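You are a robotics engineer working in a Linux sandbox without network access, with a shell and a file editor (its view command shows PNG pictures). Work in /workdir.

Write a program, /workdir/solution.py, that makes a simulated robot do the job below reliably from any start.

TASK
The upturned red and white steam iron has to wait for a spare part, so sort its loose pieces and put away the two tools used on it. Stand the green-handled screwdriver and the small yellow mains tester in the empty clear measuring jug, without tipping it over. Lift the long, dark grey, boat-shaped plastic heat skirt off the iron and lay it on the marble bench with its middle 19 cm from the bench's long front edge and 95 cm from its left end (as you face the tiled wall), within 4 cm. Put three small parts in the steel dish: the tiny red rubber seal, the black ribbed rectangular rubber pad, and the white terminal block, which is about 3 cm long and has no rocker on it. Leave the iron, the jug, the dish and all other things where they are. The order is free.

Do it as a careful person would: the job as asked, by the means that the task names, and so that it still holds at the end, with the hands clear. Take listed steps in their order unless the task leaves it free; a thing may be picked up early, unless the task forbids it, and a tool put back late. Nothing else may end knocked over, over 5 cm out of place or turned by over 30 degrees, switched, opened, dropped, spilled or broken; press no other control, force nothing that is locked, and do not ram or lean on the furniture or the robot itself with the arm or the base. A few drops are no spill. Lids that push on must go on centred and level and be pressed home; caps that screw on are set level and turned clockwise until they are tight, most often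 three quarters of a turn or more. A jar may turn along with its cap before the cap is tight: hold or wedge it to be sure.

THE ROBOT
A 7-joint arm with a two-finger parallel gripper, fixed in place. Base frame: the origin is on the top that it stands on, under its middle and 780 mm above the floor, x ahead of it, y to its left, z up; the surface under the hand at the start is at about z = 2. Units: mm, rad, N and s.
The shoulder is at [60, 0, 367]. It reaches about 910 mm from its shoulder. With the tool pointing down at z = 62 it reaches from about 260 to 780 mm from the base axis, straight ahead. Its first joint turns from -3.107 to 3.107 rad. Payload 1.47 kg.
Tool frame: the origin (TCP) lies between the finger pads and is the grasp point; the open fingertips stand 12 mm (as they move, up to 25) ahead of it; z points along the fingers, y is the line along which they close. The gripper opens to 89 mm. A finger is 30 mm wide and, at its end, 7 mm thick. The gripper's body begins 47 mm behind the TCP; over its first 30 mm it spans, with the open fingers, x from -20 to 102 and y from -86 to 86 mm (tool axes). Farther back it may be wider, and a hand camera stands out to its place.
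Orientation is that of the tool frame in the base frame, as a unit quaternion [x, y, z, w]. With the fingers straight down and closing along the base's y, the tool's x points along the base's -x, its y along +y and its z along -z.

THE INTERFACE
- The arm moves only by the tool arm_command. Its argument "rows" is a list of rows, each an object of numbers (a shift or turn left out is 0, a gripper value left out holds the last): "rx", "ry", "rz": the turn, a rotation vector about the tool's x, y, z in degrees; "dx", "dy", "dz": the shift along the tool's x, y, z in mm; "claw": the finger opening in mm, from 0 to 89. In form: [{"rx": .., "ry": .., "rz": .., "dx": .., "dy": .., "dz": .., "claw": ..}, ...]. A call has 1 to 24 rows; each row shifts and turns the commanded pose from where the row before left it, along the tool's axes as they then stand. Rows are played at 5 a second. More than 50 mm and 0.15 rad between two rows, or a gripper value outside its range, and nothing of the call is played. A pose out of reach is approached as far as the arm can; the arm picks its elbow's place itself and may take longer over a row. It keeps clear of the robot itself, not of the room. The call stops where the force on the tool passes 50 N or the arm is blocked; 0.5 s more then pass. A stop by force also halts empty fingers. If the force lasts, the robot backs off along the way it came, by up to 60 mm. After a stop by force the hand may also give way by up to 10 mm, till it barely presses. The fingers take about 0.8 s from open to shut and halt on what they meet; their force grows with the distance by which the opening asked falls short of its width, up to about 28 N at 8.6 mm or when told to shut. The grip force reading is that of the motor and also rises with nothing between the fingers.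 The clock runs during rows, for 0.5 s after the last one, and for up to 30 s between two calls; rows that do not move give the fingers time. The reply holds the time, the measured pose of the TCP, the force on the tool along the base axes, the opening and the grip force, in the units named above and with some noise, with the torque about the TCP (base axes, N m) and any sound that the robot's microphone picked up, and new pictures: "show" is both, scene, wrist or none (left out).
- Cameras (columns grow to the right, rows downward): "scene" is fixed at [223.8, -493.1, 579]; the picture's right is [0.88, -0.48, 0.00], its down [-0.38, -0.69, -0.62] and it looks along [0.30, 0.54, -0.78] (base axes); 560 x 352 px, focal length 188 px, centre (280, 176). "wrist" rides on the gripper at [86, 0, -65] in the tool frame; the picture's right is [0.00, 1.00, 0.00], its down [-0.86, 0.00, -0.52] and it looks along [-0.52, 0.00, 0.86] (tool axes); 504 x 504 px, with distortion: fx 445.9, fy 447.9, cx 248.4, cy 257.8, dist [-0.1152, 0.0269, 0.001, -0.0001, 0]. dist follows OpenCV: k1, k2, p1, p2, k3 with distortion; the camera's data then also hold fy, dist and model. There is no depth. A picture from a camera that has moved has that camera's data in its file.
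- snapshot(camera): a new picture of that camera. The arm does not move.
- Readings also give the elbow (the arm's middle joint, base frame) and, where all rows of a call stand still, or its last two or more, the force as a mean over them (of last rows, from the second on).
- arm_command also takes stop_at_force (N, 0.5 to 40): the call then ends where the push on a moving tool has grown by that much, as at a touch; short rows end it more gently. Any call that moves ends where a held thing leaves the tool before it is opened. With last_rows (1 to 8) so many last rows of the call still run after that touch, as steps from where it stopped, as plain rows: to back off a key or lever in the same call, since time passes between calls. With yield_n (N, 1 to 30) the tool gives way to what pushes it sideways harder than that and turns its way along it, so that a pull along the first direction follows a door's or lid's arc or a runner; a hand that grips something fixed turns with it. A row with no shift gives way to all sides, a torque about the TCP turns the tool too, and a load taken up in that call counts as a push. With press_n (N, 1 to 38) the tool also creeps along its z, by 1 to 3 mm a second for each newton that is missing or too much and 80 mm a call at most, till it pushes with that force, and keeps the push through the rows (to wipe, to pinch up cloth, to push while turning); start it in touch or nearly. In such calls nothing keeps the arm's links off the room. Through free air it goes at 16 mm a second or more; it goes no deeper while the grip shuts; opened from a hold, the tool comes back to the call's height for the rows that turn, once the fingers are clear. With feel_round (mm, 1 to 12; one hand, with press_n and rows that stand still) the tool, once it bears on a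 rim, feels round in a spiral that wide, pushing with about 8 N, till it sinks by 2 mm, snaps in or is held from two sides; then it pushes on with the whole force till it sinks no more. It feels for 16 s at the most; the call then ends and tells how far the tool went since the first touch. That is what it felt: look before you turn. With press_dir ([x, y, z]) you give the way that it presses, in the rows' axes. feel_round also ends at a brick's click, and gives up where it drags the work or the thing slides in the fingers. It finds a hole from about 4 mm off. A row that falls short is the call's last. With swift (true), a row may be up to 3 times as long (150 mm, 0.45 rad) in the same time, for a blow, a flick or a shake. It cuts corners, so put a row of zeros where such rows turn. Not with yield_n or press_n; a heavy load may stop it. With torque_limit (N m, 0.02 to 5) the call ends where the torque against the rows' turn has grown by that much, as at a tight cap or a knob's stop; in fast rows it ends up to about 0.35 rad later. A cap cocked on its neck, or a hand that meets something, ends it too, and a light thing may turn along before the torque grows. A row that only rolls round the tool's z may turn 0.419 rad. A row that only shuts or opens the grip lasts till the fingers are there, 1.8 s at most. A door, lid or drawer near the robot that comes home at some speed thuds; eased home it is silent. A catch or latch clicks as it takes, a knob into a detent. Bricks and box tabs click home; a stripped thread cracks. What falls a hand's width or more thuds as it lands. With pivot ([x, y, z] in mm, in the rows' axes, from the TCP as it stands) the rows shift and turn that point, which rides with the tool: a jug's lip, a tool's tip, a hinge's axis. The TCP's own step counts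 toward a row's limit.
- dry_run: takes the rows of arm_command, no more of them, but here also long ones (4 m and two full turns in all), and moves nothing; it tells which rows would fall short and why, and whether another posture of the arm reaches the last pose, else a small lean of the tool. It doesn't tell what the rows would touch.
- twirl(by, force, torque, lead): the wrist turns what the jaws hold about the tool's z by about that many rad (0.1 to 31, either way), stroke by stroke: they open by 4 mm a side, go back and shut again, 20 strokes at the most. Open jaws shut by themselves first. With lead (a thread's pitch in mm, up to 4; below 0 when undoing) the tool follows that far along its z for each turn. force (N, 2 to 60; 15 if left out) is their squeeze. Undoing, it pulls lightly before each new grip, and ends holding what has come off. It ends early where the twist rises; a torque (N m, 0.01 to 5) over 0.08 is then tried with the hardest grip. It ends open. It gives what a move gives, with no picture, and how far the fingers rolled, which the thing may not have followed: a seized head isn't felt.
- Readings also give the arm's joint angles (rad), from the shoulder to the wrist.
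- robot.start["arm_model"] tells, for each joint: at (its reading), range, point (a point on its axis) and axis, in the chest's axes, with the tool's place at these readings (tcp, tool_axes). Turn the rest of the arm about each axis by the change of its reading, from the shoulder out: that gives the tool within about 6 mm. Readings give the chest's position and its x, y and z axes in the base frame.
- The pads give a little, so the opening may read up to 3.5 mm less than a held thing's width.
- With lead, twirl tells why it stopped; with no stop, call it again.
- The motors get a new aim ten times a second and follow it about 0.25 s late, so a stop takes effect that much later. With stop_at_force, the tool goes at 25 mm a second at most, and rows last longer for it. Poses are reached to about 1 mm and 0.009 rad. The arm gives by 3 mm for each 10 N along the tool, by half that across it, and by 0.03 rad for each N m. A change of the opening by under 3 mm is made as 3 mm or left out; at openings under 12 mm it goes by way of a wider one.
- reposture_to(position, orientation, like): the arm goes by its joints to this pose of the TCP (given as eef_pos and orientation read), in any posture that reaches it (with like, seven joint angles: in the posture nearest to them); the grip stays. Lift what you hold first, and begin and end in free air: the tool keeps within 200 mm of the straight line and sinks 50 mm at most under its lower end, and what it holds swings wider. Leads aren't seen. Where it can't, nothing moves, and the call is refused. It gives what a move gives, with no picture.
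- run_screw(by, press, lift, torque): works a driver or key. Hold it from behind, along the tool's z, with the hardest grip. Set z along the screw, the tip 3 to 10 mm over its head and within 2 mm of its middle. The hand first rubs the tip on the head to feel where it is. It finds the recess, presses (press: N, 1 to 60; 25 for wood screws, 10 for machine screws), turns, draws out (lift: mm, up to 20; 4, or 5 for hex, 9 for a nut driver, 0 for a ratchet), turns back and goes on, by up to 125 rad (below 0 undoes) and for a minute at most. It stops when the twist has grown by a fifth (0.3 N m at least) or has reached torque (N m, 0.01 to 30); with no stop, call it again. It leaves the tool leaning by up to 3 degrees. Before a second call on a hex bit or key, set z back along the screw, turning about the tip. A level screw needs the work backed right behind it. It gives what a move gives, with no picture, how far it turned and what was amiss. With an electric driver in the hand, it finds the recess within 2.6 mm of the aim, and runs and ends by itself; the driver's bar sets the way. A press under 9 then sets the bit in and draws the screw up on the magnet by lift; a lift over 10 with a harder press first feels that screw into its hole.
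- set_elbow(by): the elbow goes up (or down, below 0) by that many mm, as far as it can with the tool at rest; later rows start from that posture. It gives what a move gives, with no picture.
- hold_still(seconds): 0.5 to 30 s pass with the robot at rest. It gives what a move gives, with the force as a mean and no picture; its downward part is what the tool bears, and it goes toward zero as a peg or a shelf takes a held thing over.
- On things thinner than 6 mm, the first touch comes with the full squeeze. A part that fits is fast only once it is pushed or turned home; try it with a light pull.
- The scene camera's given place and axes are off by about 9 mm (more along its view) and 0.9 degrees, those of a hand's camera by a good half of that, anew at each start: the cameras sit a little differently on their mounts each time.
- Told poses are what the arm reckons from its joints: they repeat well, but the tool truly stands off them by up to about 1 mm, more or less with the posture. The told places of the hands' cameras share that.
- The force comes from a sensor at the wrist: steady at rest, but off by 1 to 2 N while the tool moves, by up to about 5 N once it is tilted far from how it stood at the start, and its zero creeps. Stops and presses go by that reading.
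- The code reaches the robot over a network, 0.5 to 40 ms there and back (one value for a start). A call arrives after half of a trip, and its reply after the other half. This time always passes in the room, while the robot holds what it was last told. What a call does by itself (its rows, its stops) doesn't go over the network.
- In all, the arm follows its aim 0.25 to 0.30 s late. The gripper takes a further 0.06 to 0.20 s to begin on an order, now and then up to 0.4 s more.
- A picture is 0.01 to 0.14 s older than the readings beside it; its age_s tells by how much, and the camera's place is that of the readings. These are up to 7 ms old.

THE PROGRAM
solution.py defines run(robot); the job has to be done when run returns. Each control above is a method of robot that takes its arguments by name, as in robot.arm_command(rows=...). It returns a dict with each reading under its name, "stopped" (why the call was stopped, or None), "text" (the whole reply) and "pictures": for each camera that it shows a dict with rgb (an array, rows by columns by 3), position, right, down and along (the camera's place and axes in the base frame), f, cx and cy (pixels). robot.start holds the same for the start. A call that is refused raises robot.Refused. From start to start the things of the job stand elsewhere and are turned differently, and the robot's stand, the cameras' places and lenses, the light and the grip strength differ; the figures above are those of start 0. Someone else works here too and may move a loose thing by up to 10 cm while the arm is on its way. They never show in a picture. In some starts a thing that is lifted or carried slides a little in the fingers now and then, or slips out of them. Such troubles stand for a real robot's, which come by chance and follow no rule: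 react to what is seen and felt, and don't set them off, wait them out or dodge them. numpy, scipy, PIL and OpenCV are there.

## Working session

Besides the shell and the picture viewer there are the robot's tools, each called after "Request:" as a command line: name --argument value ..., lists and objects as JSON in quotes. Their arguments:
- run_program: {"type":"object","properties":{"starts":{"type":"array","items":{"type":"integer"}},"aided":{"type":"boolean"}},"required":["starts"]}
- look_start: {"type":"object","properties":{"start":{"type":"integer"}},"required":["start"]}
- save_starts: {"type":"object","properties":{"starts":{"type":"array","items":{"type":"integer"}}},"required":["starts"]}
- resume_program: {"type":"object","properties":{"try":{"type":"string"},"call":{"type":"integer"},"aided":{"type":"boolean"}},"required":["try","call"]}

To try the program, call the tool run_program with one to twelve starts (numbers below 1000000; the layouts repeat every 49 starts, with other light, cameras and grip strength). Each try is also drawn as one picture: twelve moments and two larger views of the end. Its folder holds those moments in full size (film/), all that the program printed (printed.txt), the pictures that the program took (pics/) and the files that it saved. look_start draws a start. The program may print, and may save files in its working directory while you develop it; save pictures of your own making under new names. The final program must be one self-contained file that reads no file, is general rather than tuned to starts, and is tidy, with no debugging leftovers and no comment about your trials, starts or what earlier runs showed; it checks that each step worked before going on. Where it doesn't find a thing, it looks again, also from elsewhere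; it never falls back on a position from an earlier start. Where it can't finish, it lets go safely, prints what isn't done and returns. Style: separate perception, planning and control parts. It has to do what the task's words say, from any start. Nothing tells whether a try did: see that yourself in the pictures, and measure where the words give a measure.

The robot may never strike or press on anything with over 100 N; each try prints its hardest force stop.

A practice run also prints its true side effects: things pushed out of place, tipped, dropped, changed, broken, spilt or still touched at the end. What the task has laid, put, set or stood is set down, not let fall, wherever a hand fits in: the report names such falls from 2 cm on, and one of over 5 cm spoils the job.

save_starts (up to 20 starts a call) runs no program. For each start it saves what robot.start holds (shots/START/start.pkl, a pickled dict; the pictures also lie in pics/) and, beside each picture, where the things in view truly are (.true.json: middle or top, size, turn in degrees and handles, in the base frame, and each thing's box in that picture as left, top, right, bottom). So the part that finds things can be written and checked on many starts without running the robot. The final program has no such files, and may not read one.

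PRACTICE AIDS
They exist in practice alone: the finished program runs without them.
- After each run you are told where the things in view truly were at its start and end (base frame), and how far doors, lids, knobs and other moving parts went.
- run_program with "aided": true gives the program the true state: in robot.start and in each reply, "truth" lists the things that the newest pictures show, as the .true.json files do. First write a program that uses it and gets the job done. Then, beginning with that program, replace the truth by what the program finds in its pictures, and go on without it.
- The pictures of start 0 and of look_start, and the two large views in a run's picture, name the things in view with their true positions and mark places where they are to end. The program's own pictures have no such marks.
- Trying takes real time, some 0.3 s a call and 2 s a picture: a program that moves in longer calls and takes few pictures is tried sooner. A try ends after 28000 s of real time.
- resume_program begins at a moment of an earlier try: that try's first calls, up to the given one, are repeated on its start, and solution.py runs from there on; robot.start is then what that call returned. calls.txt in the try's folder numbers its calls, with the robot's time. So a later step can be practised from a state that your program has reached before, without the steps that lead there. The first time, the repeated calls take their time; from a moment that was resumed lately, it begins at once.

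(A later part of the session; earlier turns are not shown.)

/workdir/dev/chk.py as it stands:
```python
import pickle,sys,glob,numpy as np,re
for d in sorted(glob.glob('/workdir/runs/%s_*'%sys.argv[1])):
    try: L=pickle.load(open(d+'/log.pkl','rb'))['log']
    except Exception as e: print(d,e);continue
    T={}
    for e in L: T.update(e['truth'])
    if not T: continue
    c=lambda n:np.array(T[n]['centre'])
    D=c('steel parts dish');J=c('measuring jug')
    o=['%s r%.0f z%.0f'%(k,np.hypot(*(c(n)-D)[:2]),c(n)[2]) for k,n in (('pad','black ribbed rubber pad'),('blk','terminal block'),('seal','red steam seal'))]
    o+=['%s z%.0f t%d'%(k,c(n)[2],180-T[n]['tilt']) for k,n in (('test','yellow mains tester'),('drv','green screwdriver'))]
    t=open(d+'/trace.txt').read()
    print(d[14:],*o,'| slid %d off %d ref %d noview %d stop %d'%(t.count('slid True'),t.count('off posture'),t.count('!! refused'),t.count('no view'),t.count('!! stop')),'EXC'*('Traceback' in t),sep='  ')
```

Request:
run_program --starts '[1023,1024,1025,1026,1027,1028,1029,1030,1031,1032,1033,1034]' --aided true

```text
start 1023: the program ran to its end; ended at 356 s after 253 calls; force stops 0; side effects: none; picture: runs/047_start1023/film.png
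truly, at the start (base frame, mm): green screwdriver middle [393.0, 70.0, 17.0], turned 90.0 degrees; measuring jug middle [843.0, -75.0, 75.0], turned 0.0 degrees; yellow mains tester middle [675.0, -71.0, 9.0], turned 0.0 degrees; iron heat skirt middle [534.0, 332.0, 161.0], turned 147.0 degrees; bench front strip top [650.0, -243.0, 0.0], turned 0.0 degrees; red steam seal middle [665.0, 98.0, 6.0], turned -95.0 degrees; steel parts dish middle [510.0, -20.0, 23.0], turned 0.0 degrees; black ribbed rubber pad middle [533.0, -179.0, 6.0], turned 73.0 degrees; terminal block middle [617.0, -35.0, 8.0], turned 89.0 degrees; skirt's neutral contact middle [599.0, 266.0, 153.0], slid to -0.0 (shut 0.0, open 2.0); skirt's live contact middle [620.0, 300.0, 153.0], slid to -0.0 (shut 0.0, open 2.0); small screw middle [454.0, 194.0, 29.0], turned -150.0 degrees; iron heel cover middle [543.0, 192.0, 34.0], turned -22.0 degrees; bit case lid middle [400.0, 229.0, 39.0], turned to -0.0 degrees (shut 0.0, open 165.0); size four star driver bit middle [381.0, 226.0, 33.0], turned 27.0 degrees; screwdriver bit case middle [392.0, 226.0, 30.0], turned 27.0 degrees
truly, at the end (base frame, mm): green screwdriver middle [840.0, -68.0, 105.0], turned -57.0 degrees; measuring jug middle [843.0, -75.0, 75.0], turned 0.0 degrees; yellow mains tester middle [855.0, -90.0, 69.0], turned -120.0 degrees; iron heat skirt middle [549.0, -185.0, 13.0], turned 174.0 degrees; bench front strip top [650.0, -243.0, 0.0], turned 0.0 degrees; steel parts dish middle [510.0, -20.0, 23.0], turned 0.0 degrees; black ribbed rubber pad middle [533.0, -20.0, 22.0], turned 90.0 degrees; terminal block middle [494.0, -32.0, 22.0], turned 90.0 degrees; skirt's live contact middle [641.0, -175.0, 5.0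], slid to -0.0 (shut 0.0, open 2.0); black rag middle [925.0, 126.0, 19.0], its own corners [[760.0, 112.0, 5.0], [1075.0, 36.0, 5.0], [1074.0, 156.0, 5.0], [782.0, 229.0, 29.0]], 56% lying open; iron soleplate middle [635.0, 163.0, 35.0], turned -123.0 degrees; small screw middle [827.0, 226.0, 29.0], turned -50.0 degrees
truly, parts that move: skirt's neutral contact slides from 0 (shut) to 2 (open) mm: -0 at the start, -0 to -0 on the way, -0 at the end; skirt's live contact slides from 0 (shut) to 2 (open) mm: -0 at the start, -0 to -0 on the way, -0 at the end; bit case lid turns from 0 (shut) to 165 (open) degrees: -0 at the start, -0 to -0 on the way, -0 at the end; round modem antenna turns from 85 (shut) to 95 (open) degrees: 85.1 at the start, 85.1 to 85.1 on the way, 85.1 at the end; large fibre router back antenna turns from 18 (shut) to 95 (open) degrees: 17.7 at the start, 17.7 to 17.7 on the way, 17.7 at the end; pliers handle turns from 0 (shut) to 32 (open) degrees: 0 at the start, 0 to 0 on the way, 0 at the end; steel terminal screw turns from 0 (shut) to 1080 (open) degrees: 0 at the start, 0 to 0 on the way, 0 at the end; brass terminal screw turns from 0 (shut) to 1080 (open) degrees: 360 at the start, 360 to 360 on the way, 360 at the end
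304 the heat skirt slipped from the fingers | 356 All is put away. cpu 43

start 1024: the program ran to its end; ended at 332 s after 237 calls; force stops 0; side effects: none; picture: runs/047_start1024/film.png
truly, at the start (base frame, mm): green screwdriver middle [443.0, 70.0, 17.0], turned 90.0 degrees; measuring jug middle [893.0, -75.0, 75.0], turned 0.0 degrees; yellow mains tester middle [725.0, -71.0, 9.0], turned 0.0 degrees; iron heat skirt middle [584.0, 332.0, 161.0], turned 147.0 degrees; bench front strip top [700.0, -243.0, 0.0], turned 0.0 degrees; red steam seal middle [691.0, 27.0, 6.0], turned 41.0 degrees; steel parts dish middle [480.0, -39.0, 23.0], turned 85.0 degrees; black ribbed rubber pad middle [549.0, -179.0, 6.0], turned 94.0 degrees; terminal block middle [775.0, 67.0, 8.0], turned 124.0 degrees; small screw middle [504.0, 194.0, 29.0], turned -150.0 degrees; bit case lid middle [450.0, 229.0, 39.0], turned to -0.0 degrees (shut 0.0, open 165.0); iron heel cover middle [593.0, 192.0, 34.0], turned -22.0 degrees; screwdriver bit case middle [442.0, 226.0, 30.0], turned 27.0 degrees
truly, at the end (base frame, mm): green screwdriver middle [856.0, -83.0, 104.0], turned -117.0 degrees; measuring jug middle [892.0, -74.0, 75.0], turned 1.0 degrees; yellow mains tester middle [907.0, -88.0, 70.0], turned -119.0 degrees; iron heat skirt middle [600.0, -186.0, 13.0], turned 173.0 degrees; bench front strip top [700.0, -243.0, 0.0], turned 0.0 degrees; steel parts dish middle [480.0, -39.0, 23.0], turned 86.0 degrees; black ribbed rubber pad middle [501.0, -35.0, 22.0], turned 90.0 degrees; terminal block middle [453.0, -49.0, 22.0], turned -90.0 degrees; skirt's live contact middle [692.0, -178.0, 5.0], slid to -0.0 (shut 0.0, open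 2.0); black rag middle [975.0, 126.0, 19.0], its own corners [[810.0, 112.0, 5.0], [1125.0, 36.0, 5.0], [1124.0, 156.0, 5.0], [832.0, 229.0, 29.0]], 56% lying open; iron soleplate middle [685.0, 163.0, 35.0], turned -123.0 degrees; steel terminal screw middle [743.0, 217.0, 43.0], turned to 0.0 degrees (shut 0.0, open 1080.0); small screw middle [877.0, 226.0, 29.0], turned -50.0 degrees
truly, parts that move: bit case lid turns from 0 (shut) to 165 (open) degrees: -0 at the start, -0 to -0 on the way, -0 at the end; skirt's neutral contact slides from 0 (shut) to 2 (open) mm: -0 at the start, -0 to -0 on the way, -0 at the end; skirt's live contact slides from 0 (shut) to 2 (open) mm: -0 at the start, -0 to -0 on the way, -0 at the end; round modem antenna turns from 85 (shut) to 95 (open) degrees: 85.1 at the start, 85.1 to 85.1 on the way, 85.1 at the end; large fibre router back antenna turns from 18 (shut) to 95 (open) degrees: 17.7 at the start, 17.7 to 17.7 on the way, 17.7 at the end; steel terminal screw turns from 0 (shut) to 1080 (open) degrees: 0 at the start, 0 to 0 on the way, 0 at the end; pliers handle turns from 0 (shut) to 32 (open) degrees: 0 at the start, 0 to 0 on the way, 0 at the end; large fibre router front antenna turns from 4 (shut) to 95 (open) degrees: 4.4 at the start, 4.4 to 4.4 on the way, 4.4 at the end
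332 All is put away. cpu 38

start 1025: the program ran to its end; ended at 369 s after 266 calls; force stops 0; side effects: none; picture: runs/047_start1025/film.png
truly, at the start (base frame, mm): green screwdriver middle [363.0, 89.0, 17.0], turned 45.0 degrees; measuring jug middle [579.0, -331.0, 75.0], turned -45.0 degrees; yellow mains tester middle [463.0, -209.0, 9.0], turned -45.0 degrees; iron heat skirt middle [648.0, 175.0, 161.0], turned 102.0 degrees; bench front strip top [323.0, -313.0, 0.0], turned -45.0 degrees; red steam seal middle [581.0, -164.0, 6.0], turned -167.0 degrees; steel parts dish middle [293.0, 6.0, 23.0], turned 40.0 degrees; black ribbed rubber pad middle [361.0, -460.0, 6.0], turned 119.0 degrees; terminal block middle [529.0, -100.0, 8.0], turned 150.0 degrees; skirt's neutral contact middle [647.0, 83.0, 153.0], slid to -0.0 (shut 0.0, open 2.0); skirt's live contact middle [686.0, 92.0, 153.0], slid to -0.0 (shut 0.0, open 2.0)
truly, at the end (base frame, mm): green screwdriver middle [568.0, -334.0, 105.0], turned 179.0 degrees; measuring jug middle [579.0, -331.0, 75.0], turned -45.0 degrees; yellow mains tester middle [598.0, -306.0, 70.0], turned -59.0 degrees; iron heat skirt middle [294.0, -201.0, 13.0], turned 128.0 degrees; bench front strip top [323.0, -313.0, 0.0], turned -45.0 degrees; steel parts dish middle [293.0, 6.0, 23.0], turned 40.0 degrees; black ribbed rubber pad middle [317.0, 7.0, 22.0], turned 90.0 degrees; black rag middle [778.0, -247.0, 19.0], its own corners [[652.0, -140.0, 5.0], [821.0, -417.0, 5.0], [905.0, -331.0, 5.0], [750.0, -73.0, 29.0]], 56% lying open; iron soleplate middle [599.0, -16.0, 35.0], turned -168.0 degrees; small screw middle [780.0, -106.0, 29.0], turned -95.0 degrees
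truly, parts that move: skirt's neutral contact slides from 0 (shut) to 2 (open) mm: -0 at the start, -0 to -0 on the way, -0 at the end; skirt's live contact slides from 0 (shut) to 2 (open) mm: -0 at the start, -0 to -0 on the way, -0 at the end; large fibre router back antenna turns from 18 (shut) to 95 (open) degrees: 17.7 at the start, 17.7 to 17.7 on the way, 17.7 at the end; round modem antenna turns from 85 (shut) to 95 (open) degrees: 85.1 at the start, 85.1 to 85.1 on the way, 85.1 at the end; bit case lid turns from 0 (shut) to 165 (open) degrees: -0 at the start, -0 to -0 on the way, -0 at the end; steel terminal screw turns from 0 (shut) to 1080 (open) degrees: 0 at the start, 0 to 0 on the way, 0 at the end; top right small parts cabinet drawer slides from 0 (shut) to 125 (open) mm: 0 at the start, 0 to 0 on the way, 0 at the end; large fibre router power button slides from 0 (shut) to 2 (open) mm: -0 at the start, -0 to -0 on the way, -0 at the end
369 All is put away. cpu 53

start 1026: the program ran to its end; ended at 351 s after 250 calls; force stops 0; side effects: none; picture: runs/047_start1026/film.png
truly, at the start (base frame, mm): green screwdriver middle [393.0, 70.0, 17.0], turned 90.0 degrees; measuring jug middle [843.0, -75.0, 75.0], turned 0.0 degrees; yellow mains tester middle [675.0, -71.0, 9.0], turned 0.0 degrees; iron heat skirt middle [534.0, 332.0, 161.0], turned 147.0 degrees; bench front strip top [650.0, -243.0, 0.0], turned 0.0 degrees; red steam seal middle [577.0, 53.0, 6.0], turned -31.0 degrees; steel parts dish middle [296.0, -49.0, 23.0], turned -169.0 degrees; black ribbed rubber pad middle [561.0, -302.0, 6.0], turned -161.0 degrees; terminal block middle [726.0, -64.0, 8.0], turned 176.0 degrees; skirt's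 neutral contact middle [599.0, 266.0, 153.0], slid to -0.0 (shut 0.0, open 2.0); skirt's live contact middle [620.0, 300.0, 153.0], slid to -0.0 (shut 0.0, open 2.0); steam iron housing middle [566.0, 351.0, 87.0], turned 156.0 degrees; large fibre router back antenna middle [370.0, 424.0, 90.0], turned to 17.7 degrees (shut 18.0, open 95.0); bit case lid middle [400.0, 229.0, 39.0], turned to -0.0 degrees (shut 0.0, open 165.0); black cord clamp middle [467.0, 250.0, 29.0], turned 41.0 degrees; braided iron cord middle [544.0, 347.0, 45.0]
truly, at the end (base frame, mm): green screwdriver middle [842.0, -80.0, 105.0], turned -123.0 degrees; measuring jug middle [843.0, -75.0, 75.0], turned 0.0 degrees; yellow mains tester middle [856.0, -60.0, 70.0], turned -60.0 degrees; iron heat skirt middle [551.0, -187.0, 13.0], turned 174.0 degrees; bench front strip top [650.0, -243.0, 0.0], turned 0.0 degrees; steel parts dish middle [296.0, -49.0, 23.0], turned -169.0 degrees; black ribbed rubber pad middle [318.0, -53.0, 22.0], turned 90.0 degrees; terminal block middle [270.0, -70.0, 22.0], turned 0.0 degrees; skirt's live contact middle [642.0, -177.0, 5.0], slid to -0.0 (shut 0.0, open 2.0); black rag middle [925.0, 126.0, 19.0], its own corners [[760.0, 112.0, 5.0], [1075.0, 36.0, 5.0], [1074.0, 156.0, 5.0], [782.0, 229.0, 29.0]], 56% lying open; iron soleplate middle [635.0, 163.0, 35.0], turned -123.0 degrees; steel terminal screw middle [693.0, 217.0, 43.0], turned to 0.0 degrees (shut 0.0, open 1080.0); small screw middle [827.0, 226.0, 29.0], turned -50.0 degrees
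truly, parts that move: skirt's neutral contact slides from 0 (shut) to 2 (open) mm: -0 at the start, -0 to -0 on the way, -0 at the end; skirt's live contact slides from 0 (shut) to 2 (open) mm: -0 at the start, -0 to 0.1 on the way, -0 at the end; large fibre router back antenna turns from 18 (shut) to 95 (open) degrees: 17.7 at the start, 17.7 to 17.7 on the way, 17.7 at the end; bit case lid turns from 0 (shut) to 165 (open) degrees: -0 at the start, -0 to -0 on the way, -0 at the end; round modem antenna turns from 85 (shut) to 95 (open) degrees: 85.1 at the start, 85.1 to 85.1 on the way, 85.1 at the end; large fibre router front antenna turns from 4 (shut) to 95 (open) degrees: 4.4 at the start, 4.4 to 4.4 on the way, 4.4 at the end; pliers handle turns from 0 (shut) to 32 (open) degrees: 0 at the start, 0 to 0 on the way, 0 at the end; brass terminal screw turns from 0 (shut) to 1080 (open) degrees: 360 at the start, 360 to 360 on the way, 360 at the end
351 All is put away. cpu 40

start 1027: the program ran to its end; ended at 318 s after 231 calls; force stops 0; side effects: none; picture: runs/047_start1027/film.png
truly, at the start (base frame, mm): green screwdriver middle [443.0, 70.0, 17.0], turned 90.0 degrees; measuring jug middle [893.0, -75.0, 75.0], turned 0.0 degrees; yellow mains tester middle [725.0, -71.0, 9.0], turned 0.0 degrees; iron heat skirt middle [584.0, 332.0, 161.0], turned 147.0 degrees; bench front strip top [700.0, -243.0, 0.0], turned 0.0 degrees; red steam seal middle [720.0, 76.0, 6.0], turned 113.0 degrees; steel parts dish middle [521.0, -50.0, 23.0], turned 96.0 degrees; black ribbed rubber pad middle [592.0, -288.0, 6.0], turned 4.0 degrees; terminal block middle [644.0, 43.0, 8.0], turned -92.0 degrees; large fibre router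 back antenna middle [420.0, 424.0, 90.0], turned to 17.7 degrees (shut 18.0, open 95.0); skirt's neutral contact middle [649.0, 266.0, 153.0], slid to -0.0 (shut 0.0, open 2.0); bit case lid middle [450.0, 229.0, 39.0], turned to -0.0 degrees (shut 0.0, open 165.0); large fibre router middle [254.0, 335.0, 51.0], turned 50.0 degrees; screwdriver bit case middle [442.0, 226.0, 30.0], turned 27.0 degrees; skirt's live contact middle [670.0, 300.0, 153.0], slid to -0.0 (shut 0.0, open 2.0); large fibre router front antenna middle [179.0, 264.0, 58.0], turned to 4.4 degrees (shut 4.0, open 95.0)
truly, at the end (base frame, mm): green screwdriver middle [881.0, -88.0, 105.0], turned -171.0 degrees; measuring jug middle [893.0, -75.0, 75.0], turned 0.0 degrees; yellow mains tester middle [909.0, -89.0, 70.0], turned -121.0 degrees; iron heat skirt middle [599.0, -196.0, 13.0], turned -180.0 degrees; bench front strip top [700.0, -243.0, 0.0], turned 0.0 degrees; steel parts dish middle [521.0, -50.0, 23.0], turned 96.0 degrees; black ribbed rubber pad middle [545.0, -53.0, 22.0], turned 90.0 degrees; terminal block middle [501.0, -32.0, 22.0], turned 180.0 degrees; skirt's live contact middle [689.0, -176.0, 5.0], slid to -0.0 (shut 0.0, open 2.0); black rag middle [975.0, 126.0, 19.0], its own corners [[810.0, 112.0, 5.0], [1125.0, 36.0, 5.0], [1124.0, 156.0, 5.0], [832.0, 229.0, 29.0]], 56% lying open; iron soleplate middle [685.0, 163.0, 35.0], turned -123.0 degrees
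truly, parts that move: large fibre router back antenna turns from 18 (shut) to 95 (open) degrees: 17.7 at the start, 17.7 to 17.7 on the way, 17.7 at the end; skirt's neutral contact slides from 0 (shut) to 2 (open) mm: -0 at the start, -0 to -0 on the way, -0 at the end; bit case lid turns from 0 (shut) to 165 (open) degrees: -0 at the start, -0 to -0 on the way, -0 at the end; skirt's live contact slides from 0 (shut) to 2 (open) mm: -0 at the start, -0 to -0 on the way, -0 at the end; large fibre router front antenna turns from 4 (shut) to 95 (open) degrees: 4.4 at the start, 4.4 to 4.4 on the way, 4.4 at the end; round modem antenna turns from 85 (shut) to 95 (open) degrees: 85.1 at the start, 85.1 to 85.1 on the way, 85.1 at the end; pliers handle turns from 0 (shut) to 32 (open) degrees: 0 at the start, 0 to 0 on the way, 0 at the end; brass terminal screw turns from 0 (shut) to 1080 (open) degrees: 360 at the start, 360 to 360 on the way, 360 at the end
318 All is put away. cpu 39

start 1028: the program ran to its end; ended at 366 s after 263 calls; force stops 0; side effects: none; picture: runs/047_start1028/film.png
truly, at the start (base frame, mm): green screwdriver middle [443.0, 70.0, 17.0], turned 90.0 degrees; measuring jug middle [893.0, -75.0, 75.0], turned 0.0 degrees; yellow mains tester middle [725.0, -71.0, 9.0], turned 0.0 degrees; iron heat skirt middle [584.0, 332.0, 161.0], turned 147.0 degrees; bench front strip top [700.0, -243.0, 0.0], turned 0.0 degrees; red steam seal middle [592.0, 81.0, 6.0], turned 73.0 degrees; steel parts dish middle [489.0, -55.0, 23.0], turned 178.0 degrees; black ribbed rubber pad middle [792.0, -225.0, 6.0], turned -111.0 degrees; terminal block middle [755.0, 67.0, 8.0], turned -165.0 degrees
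truly, at the end (base frame, mm): green screwdriver middle [883.0, -62.0, 106.0], turned 14.0 degrees; measuring jug middle [893.0, -75.0, 75.0], turned 0.0 degrees; yellow mains tester middle [882.0, -74.0, 51.0], turned -119.0 degrees; iron heat skirt middle [600.0, -185.0, 13.0], turned 179.0 degrees; bench front strip top [700.0, -243.0, 0.0], turned 0.0 degrees; steel parts dish middle [489.0, -55.0, 23.0], turned 178.0 degrees; black ribbed rubber pad middle [515.0, -55.0, 22.0], turned -90.0 degrees; terminal block middle [467.0, -36.0, 22.0], turned -180.0 degrees; skirt's live contact middle [690.0, -166.0, 5.0], slid to -0.0 (shut 0.0, open 2.0); skirt's neutral contact middle [690.0, -206.0, 5.0], slid to -0.0 (shut 0.0, open 2.0); black rag middle [975.0, 126.0, 19.0], its own corners [[810.0, 112.0, 5.0], [1125.0, 36.0, 5.0], [1124.0, 156.0, 5.0], [832.0, 229.0, 29.0]], 56% lying open; iron soleplate middle [685.0, 163.0, 35.0], turned -123.0 degrees; small screw middle [877.0, 226.0, 29.0], turned -50.0 degrees
truly, parts that move: bit case lid turns from 0 (shut) to 165 (open) degrees: -0 at the start, -0 to -0 on the way, -0 at the end; skirt's neutral contact slides from 0 (shut) to 2 (open) mm: -0 at the start, -0 to -0 on the way, -0 at the end; skirt's live contact slides from 0 (shut) to 2 (open) mm: -0 at the start, -0 to -0 on the way, -0 at the end; round modem antenna turns from 85 (shut) to 95 (open) degrees: 85.1 at the start, 85.1 to 85.1 on the way, 85.1 at the end; large fibre router back antenna turns from 18 (shut) to 95 (open) degrees: 17.7 at the start, 17.7 to 17.7 on the way, 17.7 at the end; pliers handle turns from 0 (shut) to 32 (open) degrees: 0 at the start, 0 to 0 on the way, 0 at the end; large fibre router front antenna turns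 from 4 (shut) to 95 (open) degrees: 4.4 at the start, 4.4 to 4.4 on the way, 4.4 at the end; steel terminal screw turns from 0 (shut) to 1080 (open) degrees: 0 at the start, 0 to 0 on the way, 0 at the end
310 the heat skirt slipped from the fingers | 366 All is put away. cpu 37

start 1029: the program ran to its end; ended at 311 s after 229 calls; force stops 0; side effects: none; picture: runs/047_start1029/film.png
truly, at the start (base frame, mm): green screwdriver middle [443.0, 70.0, 17.0], turned 90.0 degrees; measuring jug middle [893.0, -75.0, 75.0], turned 0.0 degrees; yellow mains tester middle [725.0, -71.0, 9.0], turned 0.0 degrees; iron heat skirt middle [584.0, 332.0, 161.0], turned 147.0 degrees; bench front strip top [700.0, -243.0, 0.0], turned 0.0 degrees; red steam seal middle [771.0, 62.0, 6.0], turned 160.0 degrees; steel parts dish middle [560.0, -20.0, 23.0], turned 0.0 degrees; black ribbed rubber pad middle [789.0, -223.0, 6.0], turned -11.0 degrees; terminal block middle [741.0, 99.0, 8.0], turned 70.0 degrees; bit case lid middle [450.0, 229.0, 39.0], turned to -0.0 degrees (shut 0.0, open 165.0); small screw middle [504.0, 194.0, 29.0], turned -150.0 degrees; screwdriver bit case middle [442.0, 226.0, 30.0], turned 27.0 degrees; size eight cross driver bit middle [471.0, 259.0, 33.0], turned 27.0 degrees; iron heel cover middle [593.0, 192.0, 34.0], turned -22.0 degrees; black cord clamp middle [517.0, 250.0, 29.0], turned 41.0 degrees; large fibre router front antenna middle [179.0, 264.0, 58.0], turned to 4.4 degrees (shut 4.0, open 95.0)
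truly, at the end (base frame, mm): green screwdriver middle [879.0, -61.0, 106.0], turned 9.0 degrees; measuring jug middle [893.0, -75.0, 75.0], turned 0.0 degrees; yellow mains tester middle [882.0, -75.0, 52.0], turned 165.0 degrees; iron heat skirt middle [602.0, -182.0, 13.0], turned 174.0 degrees; bench front strip top [700.0, -243.0, 0.0], turned 0.0 degrees; steel parts dish middle [560.0, -20.0, 23.0], turned 0.0 degrees; black ribbed rubber pad middle [584.0, -19.0, 22.0], turned 91.0 degrees; terminal block middle [535.0, 1.0, 22.0], turned 1.0 degrees; skirt's live contact middle [693.0, -172.0, 5.0], slid to -0.0 (shut 0.0, open 2.0); black rag middle [975.0, 126.0, 19.0], its own corners [[810.0, 112.0, 5.0], [1125.0, 36.0, 5.0], [1124.0, 156.0, 5.0], [832.0, 229.0, 29.0]], 56% lying open; iron soleplate middle [685.0, 163.0, 35.0], turned -123.0 degrees; steel terminal screw middle [743.0, 217.0, 43.0], turned to 0.0 degrees (shut 0.0, open 1080.0); small screw middle [877.0, 226.0, 29.0], turned -50.0 degrees
truly, parts that move: bit case lid turns from 0 (shut) to 165 (open) degrees: -0 at the start, -0 to -0 on the way, -0 at the end; large fibre router front antenna turns from 4 (shut) to 95 (open) degrees: 4.4 at the start, 4.4 to 4.4 on the way, 4.4 at the end; skirt's live contact slides from 0 (shut) to 2 (open) mm: -0 at the start, -0 to -0 on the way, -0 at the end; skirt's neutral contact slides from 0 (shut) to 2 (open) mm: -0 at the start, -0 to -0 on the way, -0 at the end; round modem antenna turns from 85 (shut) to 95 (open) degrees: 85.1 at the start, 85.1 to 85.1 on the way, 85.1 at the end; large fibre router back antenna turns from 18 (shut) to 95 (open) degrees: 17.7 at the start, 17.7 to 17.7 on the way, 17.7 at the end; pliers handle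 turns from 0 (shut) to 32 (open) degrees: 0 at the start, 0 to 0 on the way, 0 at the end; steel terminal screw turns from 0 (shut) to 1080 (open) degrees: 0 at the start, 0 to 0 on the way, 0 at the end
310 All is put away. cpu 35

start 1030: the program ran to its end; ended at 354 s after 248 calls; force stops 0; side effects: none; picture: runs/047_start1030/film.png
truly, at the start (base frame, mm): green screwdriver middle [363.0, 90.0, 17.0], turned 45.0 degrees; measuring jug middle [579.0, -331.0, 75.0], turned -45.0 degrees; yellow mains tester middle [463.0, -209.0, 9.0], turned -45.0 degrees; iron heat skirt middle [648.0, 175.0, 161.0], turned 102.0 degrees; bench front strip top [323.0, -313.0, 0.0], turned -45.0 degrees; red steam seal middle [542.0, -73.0, 6.0], turned -99.0 degrees; steel parts dish middle [375.0, -80.0, 23.0], turned 136.0 degrees; black ribbed rubber pad middle [358.0, -336.0, 6.0], turned 137.0 degrees; terminal block middle [604.0, -123.0, 8.0], turned 133.0 degrees; skirt's neutral contact middle [647.0, 83.0, 153.0], slid to -0.0 (shut 0.0, open 2.0); skirt's live contact middle [686.0, 92.0, 153.0], slid to -0.0 (shut 0.0, open 2.0); small screw middle [494.0, 135.0, 29.0], turned 165.0 degrees; iron heel cover middle [555.0, 70.0, 34.0], turned -67.0 degrees; bit case lid middle [480.0, 197.0, 39.0], turned to -0.0 degrees (shut 0.0, open 165.0); screwdriver bit case middle [472.0, 201.0, 30.0], turned -18.0 degrees; black cord clamp middle [542.0, 165.0, 29.0], turned -4.0 degrees
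truly, at the end (base frame, mm): green screwdriver middle [571.0, -333.0, 105.0], turned -178.0 degrees; measuring jug middle [579.0, -331.0, 75.0], turned -44.0 degrees; yellow mains tester middle [597.0, -302.0, 70.0], turned -56.0 degrees; iron heat skirt middle [291.0, -207.0, 13.0], turned 129.0 degrees; bench front strip top [323.0, -313.0, 0.0], turned -45.0 degrees; steel parts dish middle [375.0, -80.0, 23.0], turned 136.0 degrees; black ribbed rubber pad middle [398.0, -76.0, 22.0], turned 90.0 degrees; terminal block middle [350.0, -60.0, 22.0], turned -180.0 degrees; black rag middle [778.0, -246.0, 19.0], its own corners [[652.0, -140.0, 5.0], [821.0, -416.0, 5.0], [905.0, -331.0, 5.0], [750.0, -72.0, 29.0]], 56% lying open; iron soleplate middle [599.0, -15.0, 35.0], turned -168.0 degrees; small screw middle [780.0, -106.0, 29.0], turned -95.0 degrees
truly, parts that move: skirt's neutral contact slides from 0 (shut) to 2 (open) mm: -0 at the start, -0 to -0 on the way, -0 at the end; skirt's live contact slides from 0 (shut) to 2 (open) mm: -0 at the start, -0 to -0 on the way, -0 at the end; bit case lid turns from 0 (shut) to 165 (open) degrees: -0 at the start, -0 to -0 on the way, -0 at the end; large fibre router back antenna turns from 18 (shut) to 95 (open) degrees: 17.7 at the start, 17.7 to 17.7 on the way, 17.7 at the end; round modem antenna turns from 85 (shut) to 95 (open) degrees: 85.1 at the start, 85.1 to 85.1 on the way, 85.1 at the end; steel terminal screw turns from 0 (shut) to 1080 (open) degrees: 0 at the start, 0 to 0 on the way, 0 at the end; brass terminal screw turns from 0 (shut) to 1080 (open) degrees: 360 at the start, 360 to 360 on the way, 360 at the end; large fibre router power button slides from 0 (shut) to 2 (open) mm: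 -0 at the start, -0 to -0 on the way, -0 at the end
354 All is put away. cpu 50

start 1031: the program ran to its end; ended at 324 s after 231 calls; force stops 0; side effects: none; picture: runs/047_start1031/film.png
truly, at the start (base frame, mm): green screwdriver middle [393.0, 70.0, 17.0], turned 90.0 degrees; measuring jug middle [843.0, -75.0, 75.0], turned 0.0 degrees; yellow mains tester middle [675.0, -71.0, 9.0], turned 0.0 degrees; iron heat skirt middle [534.0, 332.0, 161.0], turned 147.0 degrees; bench front strip top [650.0, -243.0, 0.0], turned 0.0 degrees; red steam seal middle [705.0, 84.0, 6.0], turned -26.0 degrees; steel parts dish middle [469.0, -52.0, 23.0], turned 81.0 degrees; black ribbed rubber pad middle [569.0, -302.0, 6.0], turned -120.0 degrees; terminal block middle [613.0, 11.0, 8.0], turned 59.0 degrees
truly, at the end (base frame, mm): green screwdriver middle [807.0, -82.0, 104.0], turned -85.0 degrees; measuring jug middle [843.0, -75.0, 75.0], turned 0.0 degrees; yellow mains tester middle [855.0, -59.0, 70.0], turned -60.0 degrees; iron heat skirt middle [553.0, -192.0, 13.0], turned -175.0 degrees; bench front strip top [650.0, -243.0, 0.0], turned 0.0 degrees; steel parts dish middle [469.0, -52.0, 23.0], turned 81.0 degrees; black ribbed rubber pad middle [491.0, -51.0, 22.0], turned -90.0 degrees; skirt's live contact middle [641.0, -164.0, 5.0], slid to -0.0 (shut 0.0, open 2.0); black rag middle [925.0, 126.0, 19.0], its own corners [[760.0, 112.0, 5.0], [1075.0, 36.0, 5.0], [1074.0, 156.0, 5.0], [782.0, 229.0, 29.0]], 56% lying open; iron soleplate middle [635.0, 163.0, 35.0], turned -123.0 degrees; small screw middle [827.0, 226.0, 29.0], turned -50.0 degrees
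truly, parts that move: skirt's neutral contact slides from 0 (shut) to 2 (open) mm: -0 at the start, -0 to -0 on the way, -0 at the end; skirt's live contact slides from 0 (shut) to 2 (open) mm: -0 at the start, -0 to -0 on the way, -0 at the end; round modem antenna turns from 85 (shut) to 95 (open) degrees: 85.1 at the start, 85.1 to 85.1 on the way, 85.1 at the end; large fibre router back antenna turns from 18 (shut) to 95 (open) degrees: 17.7 at the start, 17.7 to 17.7 on the way, 17.7 at the end; bit case lid turns from 0 (shut) to 165 (open) degrees: -0 at the start, -0 to -0 on the way, -0 at the end; pliers handle turns from 0 (shut) to 32 (open) degrees: 0 at the start, 0 to 0 on the way, 0 at the end; large fibre router front antenna turns from 4 (shut) to 95 (open) degrees: 4.4 at the start, 4.4 to 4.4 on the way, 4.4 at the end; steel terminal screw turns from 0 (shut) to 1080 (open) degrees: 0 at the start, 0 to 0 on the way, 0 at the end
324 All is put away. cpu 39

start 1032: the program ran to its end; ended at 317 s after 231 calls; force stops 0; side effects: none; picture: runs/047_start1032/film.png
truly, at the start (base frame, mm): green screwdriver middle [443.0, 70.0, 17.0], turned 90.0 degrees; measuring jug middle [893.0, -75.0, 75.0], turned 0.0 degrees; yellow mains tester middle [725.0, -71.0, 9.0], turned 0.0 degrees; iron heat skirt middle [584.0, 332.0, 161.0], turned 147.0 degrees; bench front strip top [700.0, -243.0, 0.0], turned 0.0 degrees; red steam seal middle [741.0, 73.0, 6.0], turned -169.0 degrees; steel parts dish middle [435.0, -39.0, 23.0], turned -85.0 degrees; black ribbed rubber pad middle [700.0, -236.0, 6.0], turned 92.0 degrees; terminal block middle [691.0, 65.0, 8.0], turned 44.0 degrees
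truly, at the end (base frame, mm): green screwdriver middle [892.0, -80.0, 105.0], turned -123.0 degrees; measuring jug middle [894.0, -75.0, 75.0], turned 0.0 degrees; yellow mains tester middle [907.0, -63.0, 69.0], turned -69.0 degrees; iron heat skirt middle [600.0, -186.0, 13.0], turned 174.0 degrees; bench front strip top [700.0, -243.0, 0.0], turned 0.0 degrees; steel parts dish middle [435.0, -39.0, 23.0], turned -85.0 degrees; black ribbed rubber pad middle [455.0, -38.0, 22.0], turned 89.0 degrees; terminal block middle [406.0, -29.0, 22.0], turned 89.0 degrees; skirt's live contact middle [691.0, -176.0, 5.0], slid to -0.0 (shut 0.0, open 2.0); black rag middle [975.0, 126.0, 19.0], its own corners [[810.0, 112.0, 5.0], [1125.0, 36.0, 5.0], [1124.0, 156.0, 5.0], [832.0, 229.0, 29.0]], 56% lying open; iron soleplate middle [685.0, 163.0, 35.0], turned -123.0 degrees
truly, parts that move: skirt's neutral contact slides from 0 (shut) to 2 (open) mm: -0 at the start, -0 to -0 on the way, -0 at the end; skirt's live contact slides from 0 (shut) to 2 (open) mm: -0 at the start, -0 to -0 on the way, -0 at the end; bit case lid turns from 0 (shut) to 165 (open) degrees: -0 at the start, -0 to -0 on the way, -0 at the end; large fibre router back antenna turns from 18 (shut) to 95 (open) degrees: 17.7 at the start, 17.7 to 17.7 on the way, 17.7 at the end; steel terminal screw turns from 0 (shut) to 1080 (open) degrees: 0 at the start, 0 to 0 on the way, 0 at the end; brass terminal screw turns from 0 (shut) to 1080 (open) degrees: 360 at the start, 360 to 360 on the way, 360 at the end; pliers handle turns from 0 (shut) to 32 (open) degrees: 0 at the start, 0 to 0 on the way, 0 at the end; large fibre router front antenna turns from 4 (shut) to 95 (open) degrees: 4.4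 at the start, 4.4 to 4.4 on the way, 4.4 at the end
317 All is put away. cpu 35

start 1033: the program ran to its end; ended at 326 s after 232 calls; force stops 0; side effects: none; picture: runs/047_start1033/film.png
truly, at the start (base frame, mm): green screwdriver middle [443.0, 70.0, 17.0], turned 90.0 degrees; measuring jug middle [893.0, -75.0, 75.0], turned 0.0 degrees; yellow mains tester middle [725.0, -71.0, 9.0], turned 0.0 degrees; iron heat skirt middle [584.0, 332.0, 161.0], turned 147.0 degrees; bench front strip top [700.0, -243.0, 0.0], turned 0.0 degrees; red steam seal middle [773.0, 58.0, 6.0], turned 83.0 degrees; steel parts dish middle [435.0, -53.0, 23.0], turned -92.0 degrees; black ribbed rubber pad middle [524.0, -245.0, 6.0], turned 155.0 degrees; terminal block middle [704.0, 77.0, 8.0], turned 94.0 degrees
truly, at the end (base frame, mm): green screwdriver middle [892.0, -80.0, 105.0], turned -122.0 degrees; measuring jug middle [894.0, -75.0, 75.0], turned 1.0 degrees; yellow mains tester middle [909.0, -60.0, 70.0], turned -69.0 degrees; iron heat skirt middle [600.0, -185.0, 13.0], turned 173.0 degrees; bench front strip top [700.0, -243.0, 0.0], turned 0.0 degrees; steel parts dish middle [435.0, -53.0, 23.0], turned -92.0 degrees; black ribbed rubber pad middle [457.0, -52.0, 22.0], turned -90.0 degrees; terminal block middle [407.0, -41.0, 22.0], turned 89.0 degrees; skirt's live contact middle [692.0, -176.0, 5.0], slid to -0.0 (shut 0.0, open 2.0); black rag middle [975.0, 126.0, 19.0], its own corners [[810.0, 112.0, 5.0], [1125.0, 36.0, 5.0], [1124.0, 156.0, 5.0], [832.0, 229.0, 29.0]], 56% lying open; iron soleplate middle [685.0, 163.0, 35.0], turned -123.0 degrees; steel terminal screw middle [743.0, 217.0, 43.0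], turned to 0.0 degrees (shut 0.0, open 1080.0); small screw middle [877.0, 226.0, 29.0], turned -50.0 degrees
truly, parts that move: skirt's neutral contact slides from 0 (shut) to 2 (open) mm: -0 at the start, -0 to -0 on the way, -0 at the end; skirt's live contact slides from 0 (shut) to 2 (open) mm: -0 at the start, -0 to -0 on the way, -0 at the end; round modem antenna turns from 85 (shut) to 95 (open) degrees: 85.1 at the start, 85.1 to 85.1 on the way, 85.1 at the end; large fibre router back antenna turns from 18 (shut) to 95 (open) degrees: 17.7 at the start, 17.7 to 17.7 on the way, 17.7 at the end; bit case lid turns from 0 (shut) to 165 (open) degrees: -0 at the start, -0 to -0 on the way, -0 at the end; large fibre router front antenna turns from 4 (shut) to 95 (open) degrees: 4.4 at the start, 4.4 to 4.4 on the way, 4.4 at the end; pliers handle turns from 0 (shut) to 32 (open) degrees: 0 at the start, 0 to 0 on the way, 0 at the end; steel terminal screw turns from 0 (shut) to 1080 (open) degrees: 0 at the start, 0 to 0 on the way, 0 at the end
326 All is put away. cpu 36

start 1034: the program ran to its end; ended at 426 s after 305 calls; force stops 0; side effects: none; picture: runs/047_start1034/film.png
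truly, at the start (base frame, mm): green screwdriver middle [443.0, 70.0, 17.0], turned 90.0 degrees; measuring jug middle [893.0, -75.0, 75.0], turned 0.0 degrees; yellow mains tester middle [725.0, -71.0, 9.0], turned 0.0 degrees; iron heat skirt middle [584.0, 332.0, 161.0], turned 147.0 degrees; bench front strip top [700.0, -243.0, 0.0], turned 0.0 degrees; steel parts dish middle [560.0, -20.0, 23.0], turned 0.0 degrees; black ribbed rubber pad middle [821.0, -298.0, 6.0], turned 143.0 degrees; terminal block middle [790.0, 71.0, 8.0], turned -26.0 degrees; large fibre router back antenna middle [420.0, 424.0, 90.0], turned to 17.7 degrees (shut 18.0, open 95.0); round modem antenna middle [485.0, 554.0, 143.0], turned to 85.1 degrees (shut 85.0, open 95.0); skirt's neutral contact middle [649.0, 266.0, 153.0], slid to -0.0 (shut 0.0, open 2.0); large fibre router middle [254.0, 335.0, 51.0], turned 50.0 degrees; skirt screw middle [409.0, 352.0, 30.0], turned -105.0 degrees; skirt's live contact middle [670.0, 300.0, 153.0], slid to -0.0 (shut 0.0, open 2.0); iron plug middle [485.0, 386.0, 46.0], turned -124.0 degrees; bit case lid middle [450.0, 229.0, 39.0], turned to -0.0 degrees (shut 0.0, open 165.0)
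truly, at the end (base frame, mm): green screwdriver middle [860.0, -83.0, 108.0], turned -102.0 degrees; measuring jug middle [892.0, -74.0, 75.0], turned 0.0 degrees; yellow mains tester middle [907.0, -88.0, 70.0], turned -120.0 degrees; iron heat skirt middle [598.0, -185.0, 13.0], turned 174.0 degrees; bench front strip top [700.0, -243.0, 0.0], turned 0.0 degrees; steel parts dish middle [560.0, -20.0, 23.0], turned 0.0 degrees; black ribbed rubber pad middle [585.0, -19.0, 22.0], turned 90.0 degrees; terminal block middle [543.0, 5.0, 22.0], turned 90.0 degrees; skirt's live contact middle [690.0, -174.0, 5.0], slid to -0.0 (shut 0.0, open 2.0); black rag middle [975.0, 126.0, 19.0], its own corners [[810.0, 112.0, 5.0], [1125.0, 36.0, 5.0], [1124.0, 156.0, 5.0], [832.0, 229.0, 29.0]], 56% lying open; iron soleplate middle [685.0, 163.0, 35.0], turned -123.0 degrees
truly, parts that move: large fibre router back antenna turns from 18 (shut) to 95 (open) degrees: 17.7 at the start, 17.7 to 17.7 on the way, 17.7 at the end; round modem antenna turns from 85 (shut) to 95 (open) degrees: 85.1 at the start, 85.1 to 85.1 on the way, 85.1 at the end; skirt's neutral contact slides from 0 (shut) to 2 (open) mm: -0 at the start, -0 to -0 on the way, -0 at the end; skirt's live contact slides from 0 (shut) to 2 (open) mm: -0 at the start, -0 to -0 on the way, -0 at the end; bit case lid turns from 0 (shut) to 165 (open) degrees: -0 at the start, -0 to -0 on the way, -0 at the end; steel terminal screw turns from 0 (shut) to 1080 (open) degrees: 0 at the start, 0 to 0 on the way, 0 at the end; pliers handle turns from 0 (shut) to 32 (open) degrees: 0 at the start, 0 to 0 on the way, 0 at the end; brass terminal screw turns from 0 (shut) to 1080 (open) degrees: 360 at the start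, 360 to 360 on the way, 360 at the end
165 the yellow mains tester slipped from the fingers | 214 there is no clear way to go | 256 the yellow mains tester slipped from the fingers | 426 All is put away. cpu 63
```

```bash
cd /workdir/dev; export OMP_NUM_THREADS=1; python3 chk.py 047; grep -h "space\|slide" ../runs/047_*/trace.txt | cut -c1-150 | awk '{$1="";print}' | head -90
```

```text
047_start1023  pad r23 z22  blk r20 z22  seal r39 z20  test z69 t17  drv z105 t31  | slid 0 off 0 ref 0 noview 0 stop 1  
047_start1024  pad r21 z22  blk r29 z22  seal r38 z20  test z70 t16  drv z104 t32  | slid 0 off 0 ref 0 noview 0 stop 0  
047_start1025  pad r24 z22  blk r30 z22  seal r35 z20  test z70 t15  drv z105 t31  | slid 0 off 2 ref 2 noview 0 stop 0  
047_start1026  pad r22 z22  blk r33 z22  seal r37 z20  test z70 t16  drv z105 t31  | slid 0 off 0 ref 1 noview 0 stop 0  
047_start1027  pad r24 z22  blk r27 z22  seal r32 z20  test z70 t14  drv z105 t31  | slid 0 off 0 ref 0 noview 0 stop 0  
047_start1028  pad r26 z22  blk r29 z22  seal r31 z20  test z51 t48  drv z106 t31  | slid 0 off 1 ref 0 noview 0 stop 1  
047_start1029  pad r24 z22  blk r33 z22  seal r31 z20  test z52 t47  drv z106 t31  | slid 0 off 0 ref 0 noview 0 stop 0  
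047_start1030  pad r23 z22  blk r32 z22  seal r35 z20  test z70 t14  drv z105 t31  | slid 0 off 3 ref 0 noview 0 stop 0  
047_start1031  pad r22 z22  blk r33 z22  seal r30 z20  test z70 t16  drv z104 t33  | slid 0 off 0 ref 0 noview 0 stop 0  
047_start1032  pad r20 z22  blk r31 z22  seal r37 z20  test z69 t17  drv z105 t31  | slid 0 off 0 ref 0 noview 0 stop 0  
047_start1033  pad r22 z22  blk r30 z22  seal r36 z20  test z70 t15  drv z105 t31  | slid 0 off 0 ref 0 noview 0 stop 0  
047_start1034  pad r25 z22  blk r30 z22  seal r30 z20  test z70 t15  drv z108 t29  | slid 0 off 0 ref 0 noview 0 stop 2  
 space yellow (675 -71 7) tilt 97 m0.38 ends (15 3) raised False true ([675.0, -71.0, 9.0], 90)
 slide #26 yellow 0 true 1
 space green (392 71 19) tilt 89 m0.33 ends (17 19) raised False true ([393.0, 70.0, 17.0], 90)
 slide #34 green 0 true 1
 space yellow (727 -70 8) tilt 97 m0.46 ends (16 2) raised False true ([725.0, -71.0, 9.0], 90)
 slide #26 yellow 0 true 2
 space green (443 71 16) tilt 90 m0.40 ends (16 16) raised False true ([443.0, 70.0, 17.0], 90)
 slide #34 green 0 true 0
 space yellow (462 -208 7) tilt 93 m0.43 ends (10 6) raised False true ([463.0, -209.0, 9.0], 90)
 slide #28 yellow 0 true -1
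 space green (360 92 21) tilt 86 m0.37 ends (13 20) raised False true ([363.0, 89.0, 17.0], 90)
 slide #36 green -4 true 3
 space yellow (676 -72 7) tilt 98 m0.46 ends (15 1) raised False true ([675.0, -71.0, 9.0], 90)
 slide #26 yellow 0 true -0
 space green (392 70 19) tilt 89 m0.38 ends (18 19) raised False true ([393.0, 70.0, 17.0], 90)
 slide #34 green 0 true 1
 space yellow (728 -72 6) tilt 96 m0.47 ends (14 2) raised False true ([725.0, -71.0, 9.0], 90)
 slide #26 yellow 0 true -2
 space green (444 69 17) tilt 90 m0.44 ends (17 17) raised False true ([443.0, 70.0, 17.0], 90)
 slide #34 green 0 true 1
 space yellow (725 -74 8) tilt 96 m0.40 ends (15 4) raised False true ([725.0, -71.0, 9.0], 90)
 slide #26 yellow 0 true -2
 space green (442 68 18) tilt 90 m0.41 ends (17 18) raised False true ([443.0, 70.0, 17.0], 90)
 slide #34 green 0 true 3
 space yellow (727 -71 3) tilt 97 m0.47 ends (12 -2) raised False true ([725.0, -71.0, 9.0], 90)
 slide #26 yellow 4 true 2
 space green (444 71 12) tilt 90 m0.33 ends (12 12) raised False true ([443.0, 70.0, 17.0], 90)
 slide #34 green 0 true -1
 space yellow (465 -208 6) tilt 92 m0.41 ends (9 5) raised False true ([463.0, -209.0, 9.0], 90)
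 slide #28 yellow 0 true 1
 space green (363 93 21) tilt 86 m0.33 ends (12 20) raised False true ([363.0, 90.0, 17.0], 90)
 slide #36 green -4 true 2
 space yellow (674 -72 7) tilt 96 m0.44 ends (15 3) raised False true ([675.0, -71.0, 9.0], 90)
 slide #26 yellow 0 true -0
 space green (391 71 16) tilt 90 m0.40 ends (17 16) raised False true ([393.0, 70.0, 17.0], 90)
 slide #34 green 0 true 2
 space yellow (727 -72 6) tilt 96 m0.40 ends (13 1) raised False true ([725.0, -71.0, 9.0], 90)
 slide #27 yellow 0 true -1
 space green (442 70 16) tilt 90 m0.46 ends (15 16) raised False true ([443.0, 70.0, 17.0], 90)
 slide #35 green 0 true 1
 space yellow (726 -71 8) tilt 97 m0.45 ends (16 3) raised False true ([725.0, -71.0, 9.0], 90)
 slide #26 yellow 0 true 1
 space green (442 70 18) tilt 90 m0.45 ends (18 18) raised False true ([443.0, 70.0, 17.0], 90)
 slide #34 green 0 true -0
 space yellow (726 -72 7) tilt 96 m0.41 ends (13 3) raised False true ([725.0, -71.0, 9.0], 90)
 slide #26 yellow 0 true -1
 space yellow (722 -71 6) tilt 96 m0.32 ends (12 2) raised False true ([722.0, -68.0, 9.0], 90)
 slide #30 yellow 0 true -0
 space yellow (723 -64 7) tilt 95 m0.33 ends (12 3) raised False true ([723.0, -62.0, 9.0], 90)
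 slide #37 yellow 0 true -1
 space yellow (726 -17 8) tilt 94 m0.42 ends (12 5) raised False true ([725.0, -17.0, 9.0], 90)
 slide #41 yellow -4 true 2
 space green (443 70 15) tilt 90 m0.41 ends (16 15) raised False true ([443.0, 70.0, 17.0], 90)
 slide #49 green 0 true 1
```

```bash
cd /workdir/dev; sed -n '/yellow/,$p' ../runs/047_start1034/trace.txt | awk '$1>140 && $1<330' | cut -c1-200; echo; for s in 1028 1029; do grep -n "yellow\|green\|down\|stop" ../runs/047_start$s/trace.txt | awk '$2>140 && $2<260'| cut -c1-190; echo; done
```

```text
  156   follow #25: (725 -72 9) -91° m0.39 ERR (0 -1) 
  161   down p(726 -19 31) z(-1 -57 -82) x(-1 -82 57) c5.2 q(12 65 2 58 -38 71 121) short 0.6 
  162   slide #26 yellow 0 true -1
  164   !! stop stopped in row 4: the held thing left the tool; the commanded pose is now the measured one (726 -19 87) f [0.3, 0.0, 0.4]
  165 >> the yellow mains tester slipped from the fingers
  169   space yellow (722 -71 6) tilt 96 m0.32 ends (12 2) raised False true ([722.0, -68.0, 9.0], 90)
  169 sight yellow #28 x2: (722 -71 9) -91° m0.33 ERR (-0 -3) 
  169   grasps 0 (0, 4.0, 0.3) 
  169   grasps 7 (0, 0.5, 0.7) 
  180   follow #29: (721 -69 9) -91° m0.30 ERR (-1 -1) 
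  184   down p(722 -16 31) z(-1 -57 -82) x(-1 -82 57) c4.5 q(12 65 2 59 -38 71 121) short -0.2 
  186   slide #30 yellow 0 true -0
  187   holds w 13.2 [7s]
  190 sight measuring jug #31 x1: (894 -75 2) 0° m0.38 ERR (1 0) 
  206   down p(897 -85 127) z(58 -33 -75) x(-65 37 -66) c3.8 q(-5 62 5 44 -34 40 -134) short 40.2 
  214 sight measuring jug #33 x1: (891 -74 2) 0° m0.34 ERR (-1 0) 
  214 >> there is no clear way to go
  227   down p(722 -16 31) z(-1 -57 -82) x(-1 -82 57) c4.5 q(12 65 2 59 -38 71 121) short 6.1 
  235   space yellow (723 -64 7) tilt 95 m0.33 ends (12 3) raised False true ([723.0, -62.0, 9.0], 90)
  235 sight yellow #35 x2: (723 -64 9) -91° m0.34 ERR (-0 -2) 
  235   grasps 0 (0, 4.0, 0.3) 
  235   grasps 7 (0, 0.5, 0.7) 
  245   follow #36: (723 -63 9) -91° m0.29 ERR (-0 -1) 
  250   down p(723 -10 31) z(-1 -57 -82) x(-1 -82 57) c4.3 q(13 65 2 58 -38 71 121) short 0.6 
  251   slide #37 yellow 0 true -1
  253   holds w 12.8 [7s]
  255   !! stop the held thing left the tool; the commanded pose is now the measured one (772 -54 208) f [0.2, -0.2, -0.2]
  256 >> the yellow mains tester slipped from the fingers
  262   space yellow (726 -17 8) tilt 94 m0.42 ends (12 5) raised False true ([725.0, -17.0, 9.0], 90)
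  262 sight yellow #39 x2: (726 -17 9) 77° m0.35 ERR (1 -0) 
  262   grasps 0 (0, 4.0, 0.3) 
  262   grasps 6 (0, 0.5, 0.7) 
  273   follow #40: (726 -19 9) 76° m0.35 ERR (1 -2) 
  278   down p(713 -71 31) z(13 56 -82) x(-19 -80 -57) c4.2 q(-19 58 -2 71 42 63 59) short -0.2 
  279   slide #41 yellow -4 true 2
  280   holds w 13.2 [6s]
  284 sight measuring jug #42 x1: (891 -73 2) 0° m0.34 ERR (-1 1) 
  295   down p(894 -83 127) z(57 -34 -75) x(65 -37 67) c3.3 q(2 60 -11 48 -17 37 41) short 3.0 
  303 sight measuring jug #45 x2: (892 -75 2) 0° m0.41 ERR (0 -1) 
  303   in jug #45 yellow: tilt 14 {'centre': [906.0, -90.0, 70.0], 'tilt': 165} 
  312   space green (443 70 15) tilt 90 m0.41 ends (16 15) raised False true ([443.0, 70.0, 17.0], 90)
  312 sight green #47 x2: (442 71 16) 0° m0.38 ERR (-1 1) 
  312   grasps 8 (0, 4.0, 0.3) [5s]
  326   follow #48: (442 69 16) -0° m0.26 ERR (-1 -1) 

34:  147   down p(476 -81 44) z(-14 -0 -99) x(99 0 -14) c0.5 q(-11 23 0 131 -3 34 -8) short -1.1 
37:  164   space yellow (725 -74 8) tilt 96 m0.40 ends (15 4) raised False true ([725.0, -71.0, 9.0], 90)
38:  164 sight yellow #24 x2: (725 -73 9) -91° m0.40 ERR (-0 -2) 
41:  176   down p(726 -18 30) z(-1 -64 -77) x(-1 -77 64) c6.9 q(23 70 -17 55 -23 70 117) short 0.3 
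42:  178   slide #26 yellow 0 true -2
45:  200   down p(881 -77 128) z(52 -30 -80) x(-69 40 -60) c5.4 q(-4 59 4 47 -29 44 -137) short 0.5 
47:  213   in jug #30 yellow: tilt 47 {'centre': [882.0, -74.0, 51.0], 'tilt': 132} 
48:  221   space green (442 68 18) tilt 90 m0.41 ends (17 18) raised False true ([443.0, 70.0, 17.0], 90)
49:  221 sight green #32 x2: (442 68 16) -0° m0.35 ERR (-1 -2) 
52:  239   down p(370 69 26) z(0 -0 -100) x(100 0 0) c6.9 q(13 3 -0 160 -0 17 13) short -0.3 
53:  240   slide #34 green 0 true 3

43:  153   down p(726 -15 30) z(-1 -64 -77) x(-1 -77 64) c8.0 q(14 69 2 52 -41 76 123) short 0.5 
44:  154   slide #26 yellow 4 true 2
47:  176   down p(882 -76 128) z(52 -30 -80) x(-69 40 -60) c5.3 q(-4 59 4 47 -29 44 -137) short 1.1 
49:  189   in jug #30 yellow: tilt 46 {'centre': [882.0, -74.0, 52.0], 'tilt': 133} 
50:  197   space green (444 71 12) tilt 90 m0.33 ends (12 12) raised False true ([443.0, 70.0, 17.0], 90)
51:  197 sight green #32 x2: (444 72 16) -0° m0.34 ERR (1 2) 
54:  215   down p(373 72 26) z(0 -0 -100) x(100 0 0) c7.2 q(13 3 -0 160 -0 17 14) short 0.0 
55:  216   slide #34 green 0 true -1
58:  236   down p(851 -37 183) z(86 49 -14) x(3 -33 -94) c4.1 q(-10 42 -1 81 114 45 33) short 0.0 
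60:  250   in jug #38 green: tilt 31 {'centre': [879.0, -61.0, 106.0], 'tilt': 149} 
```

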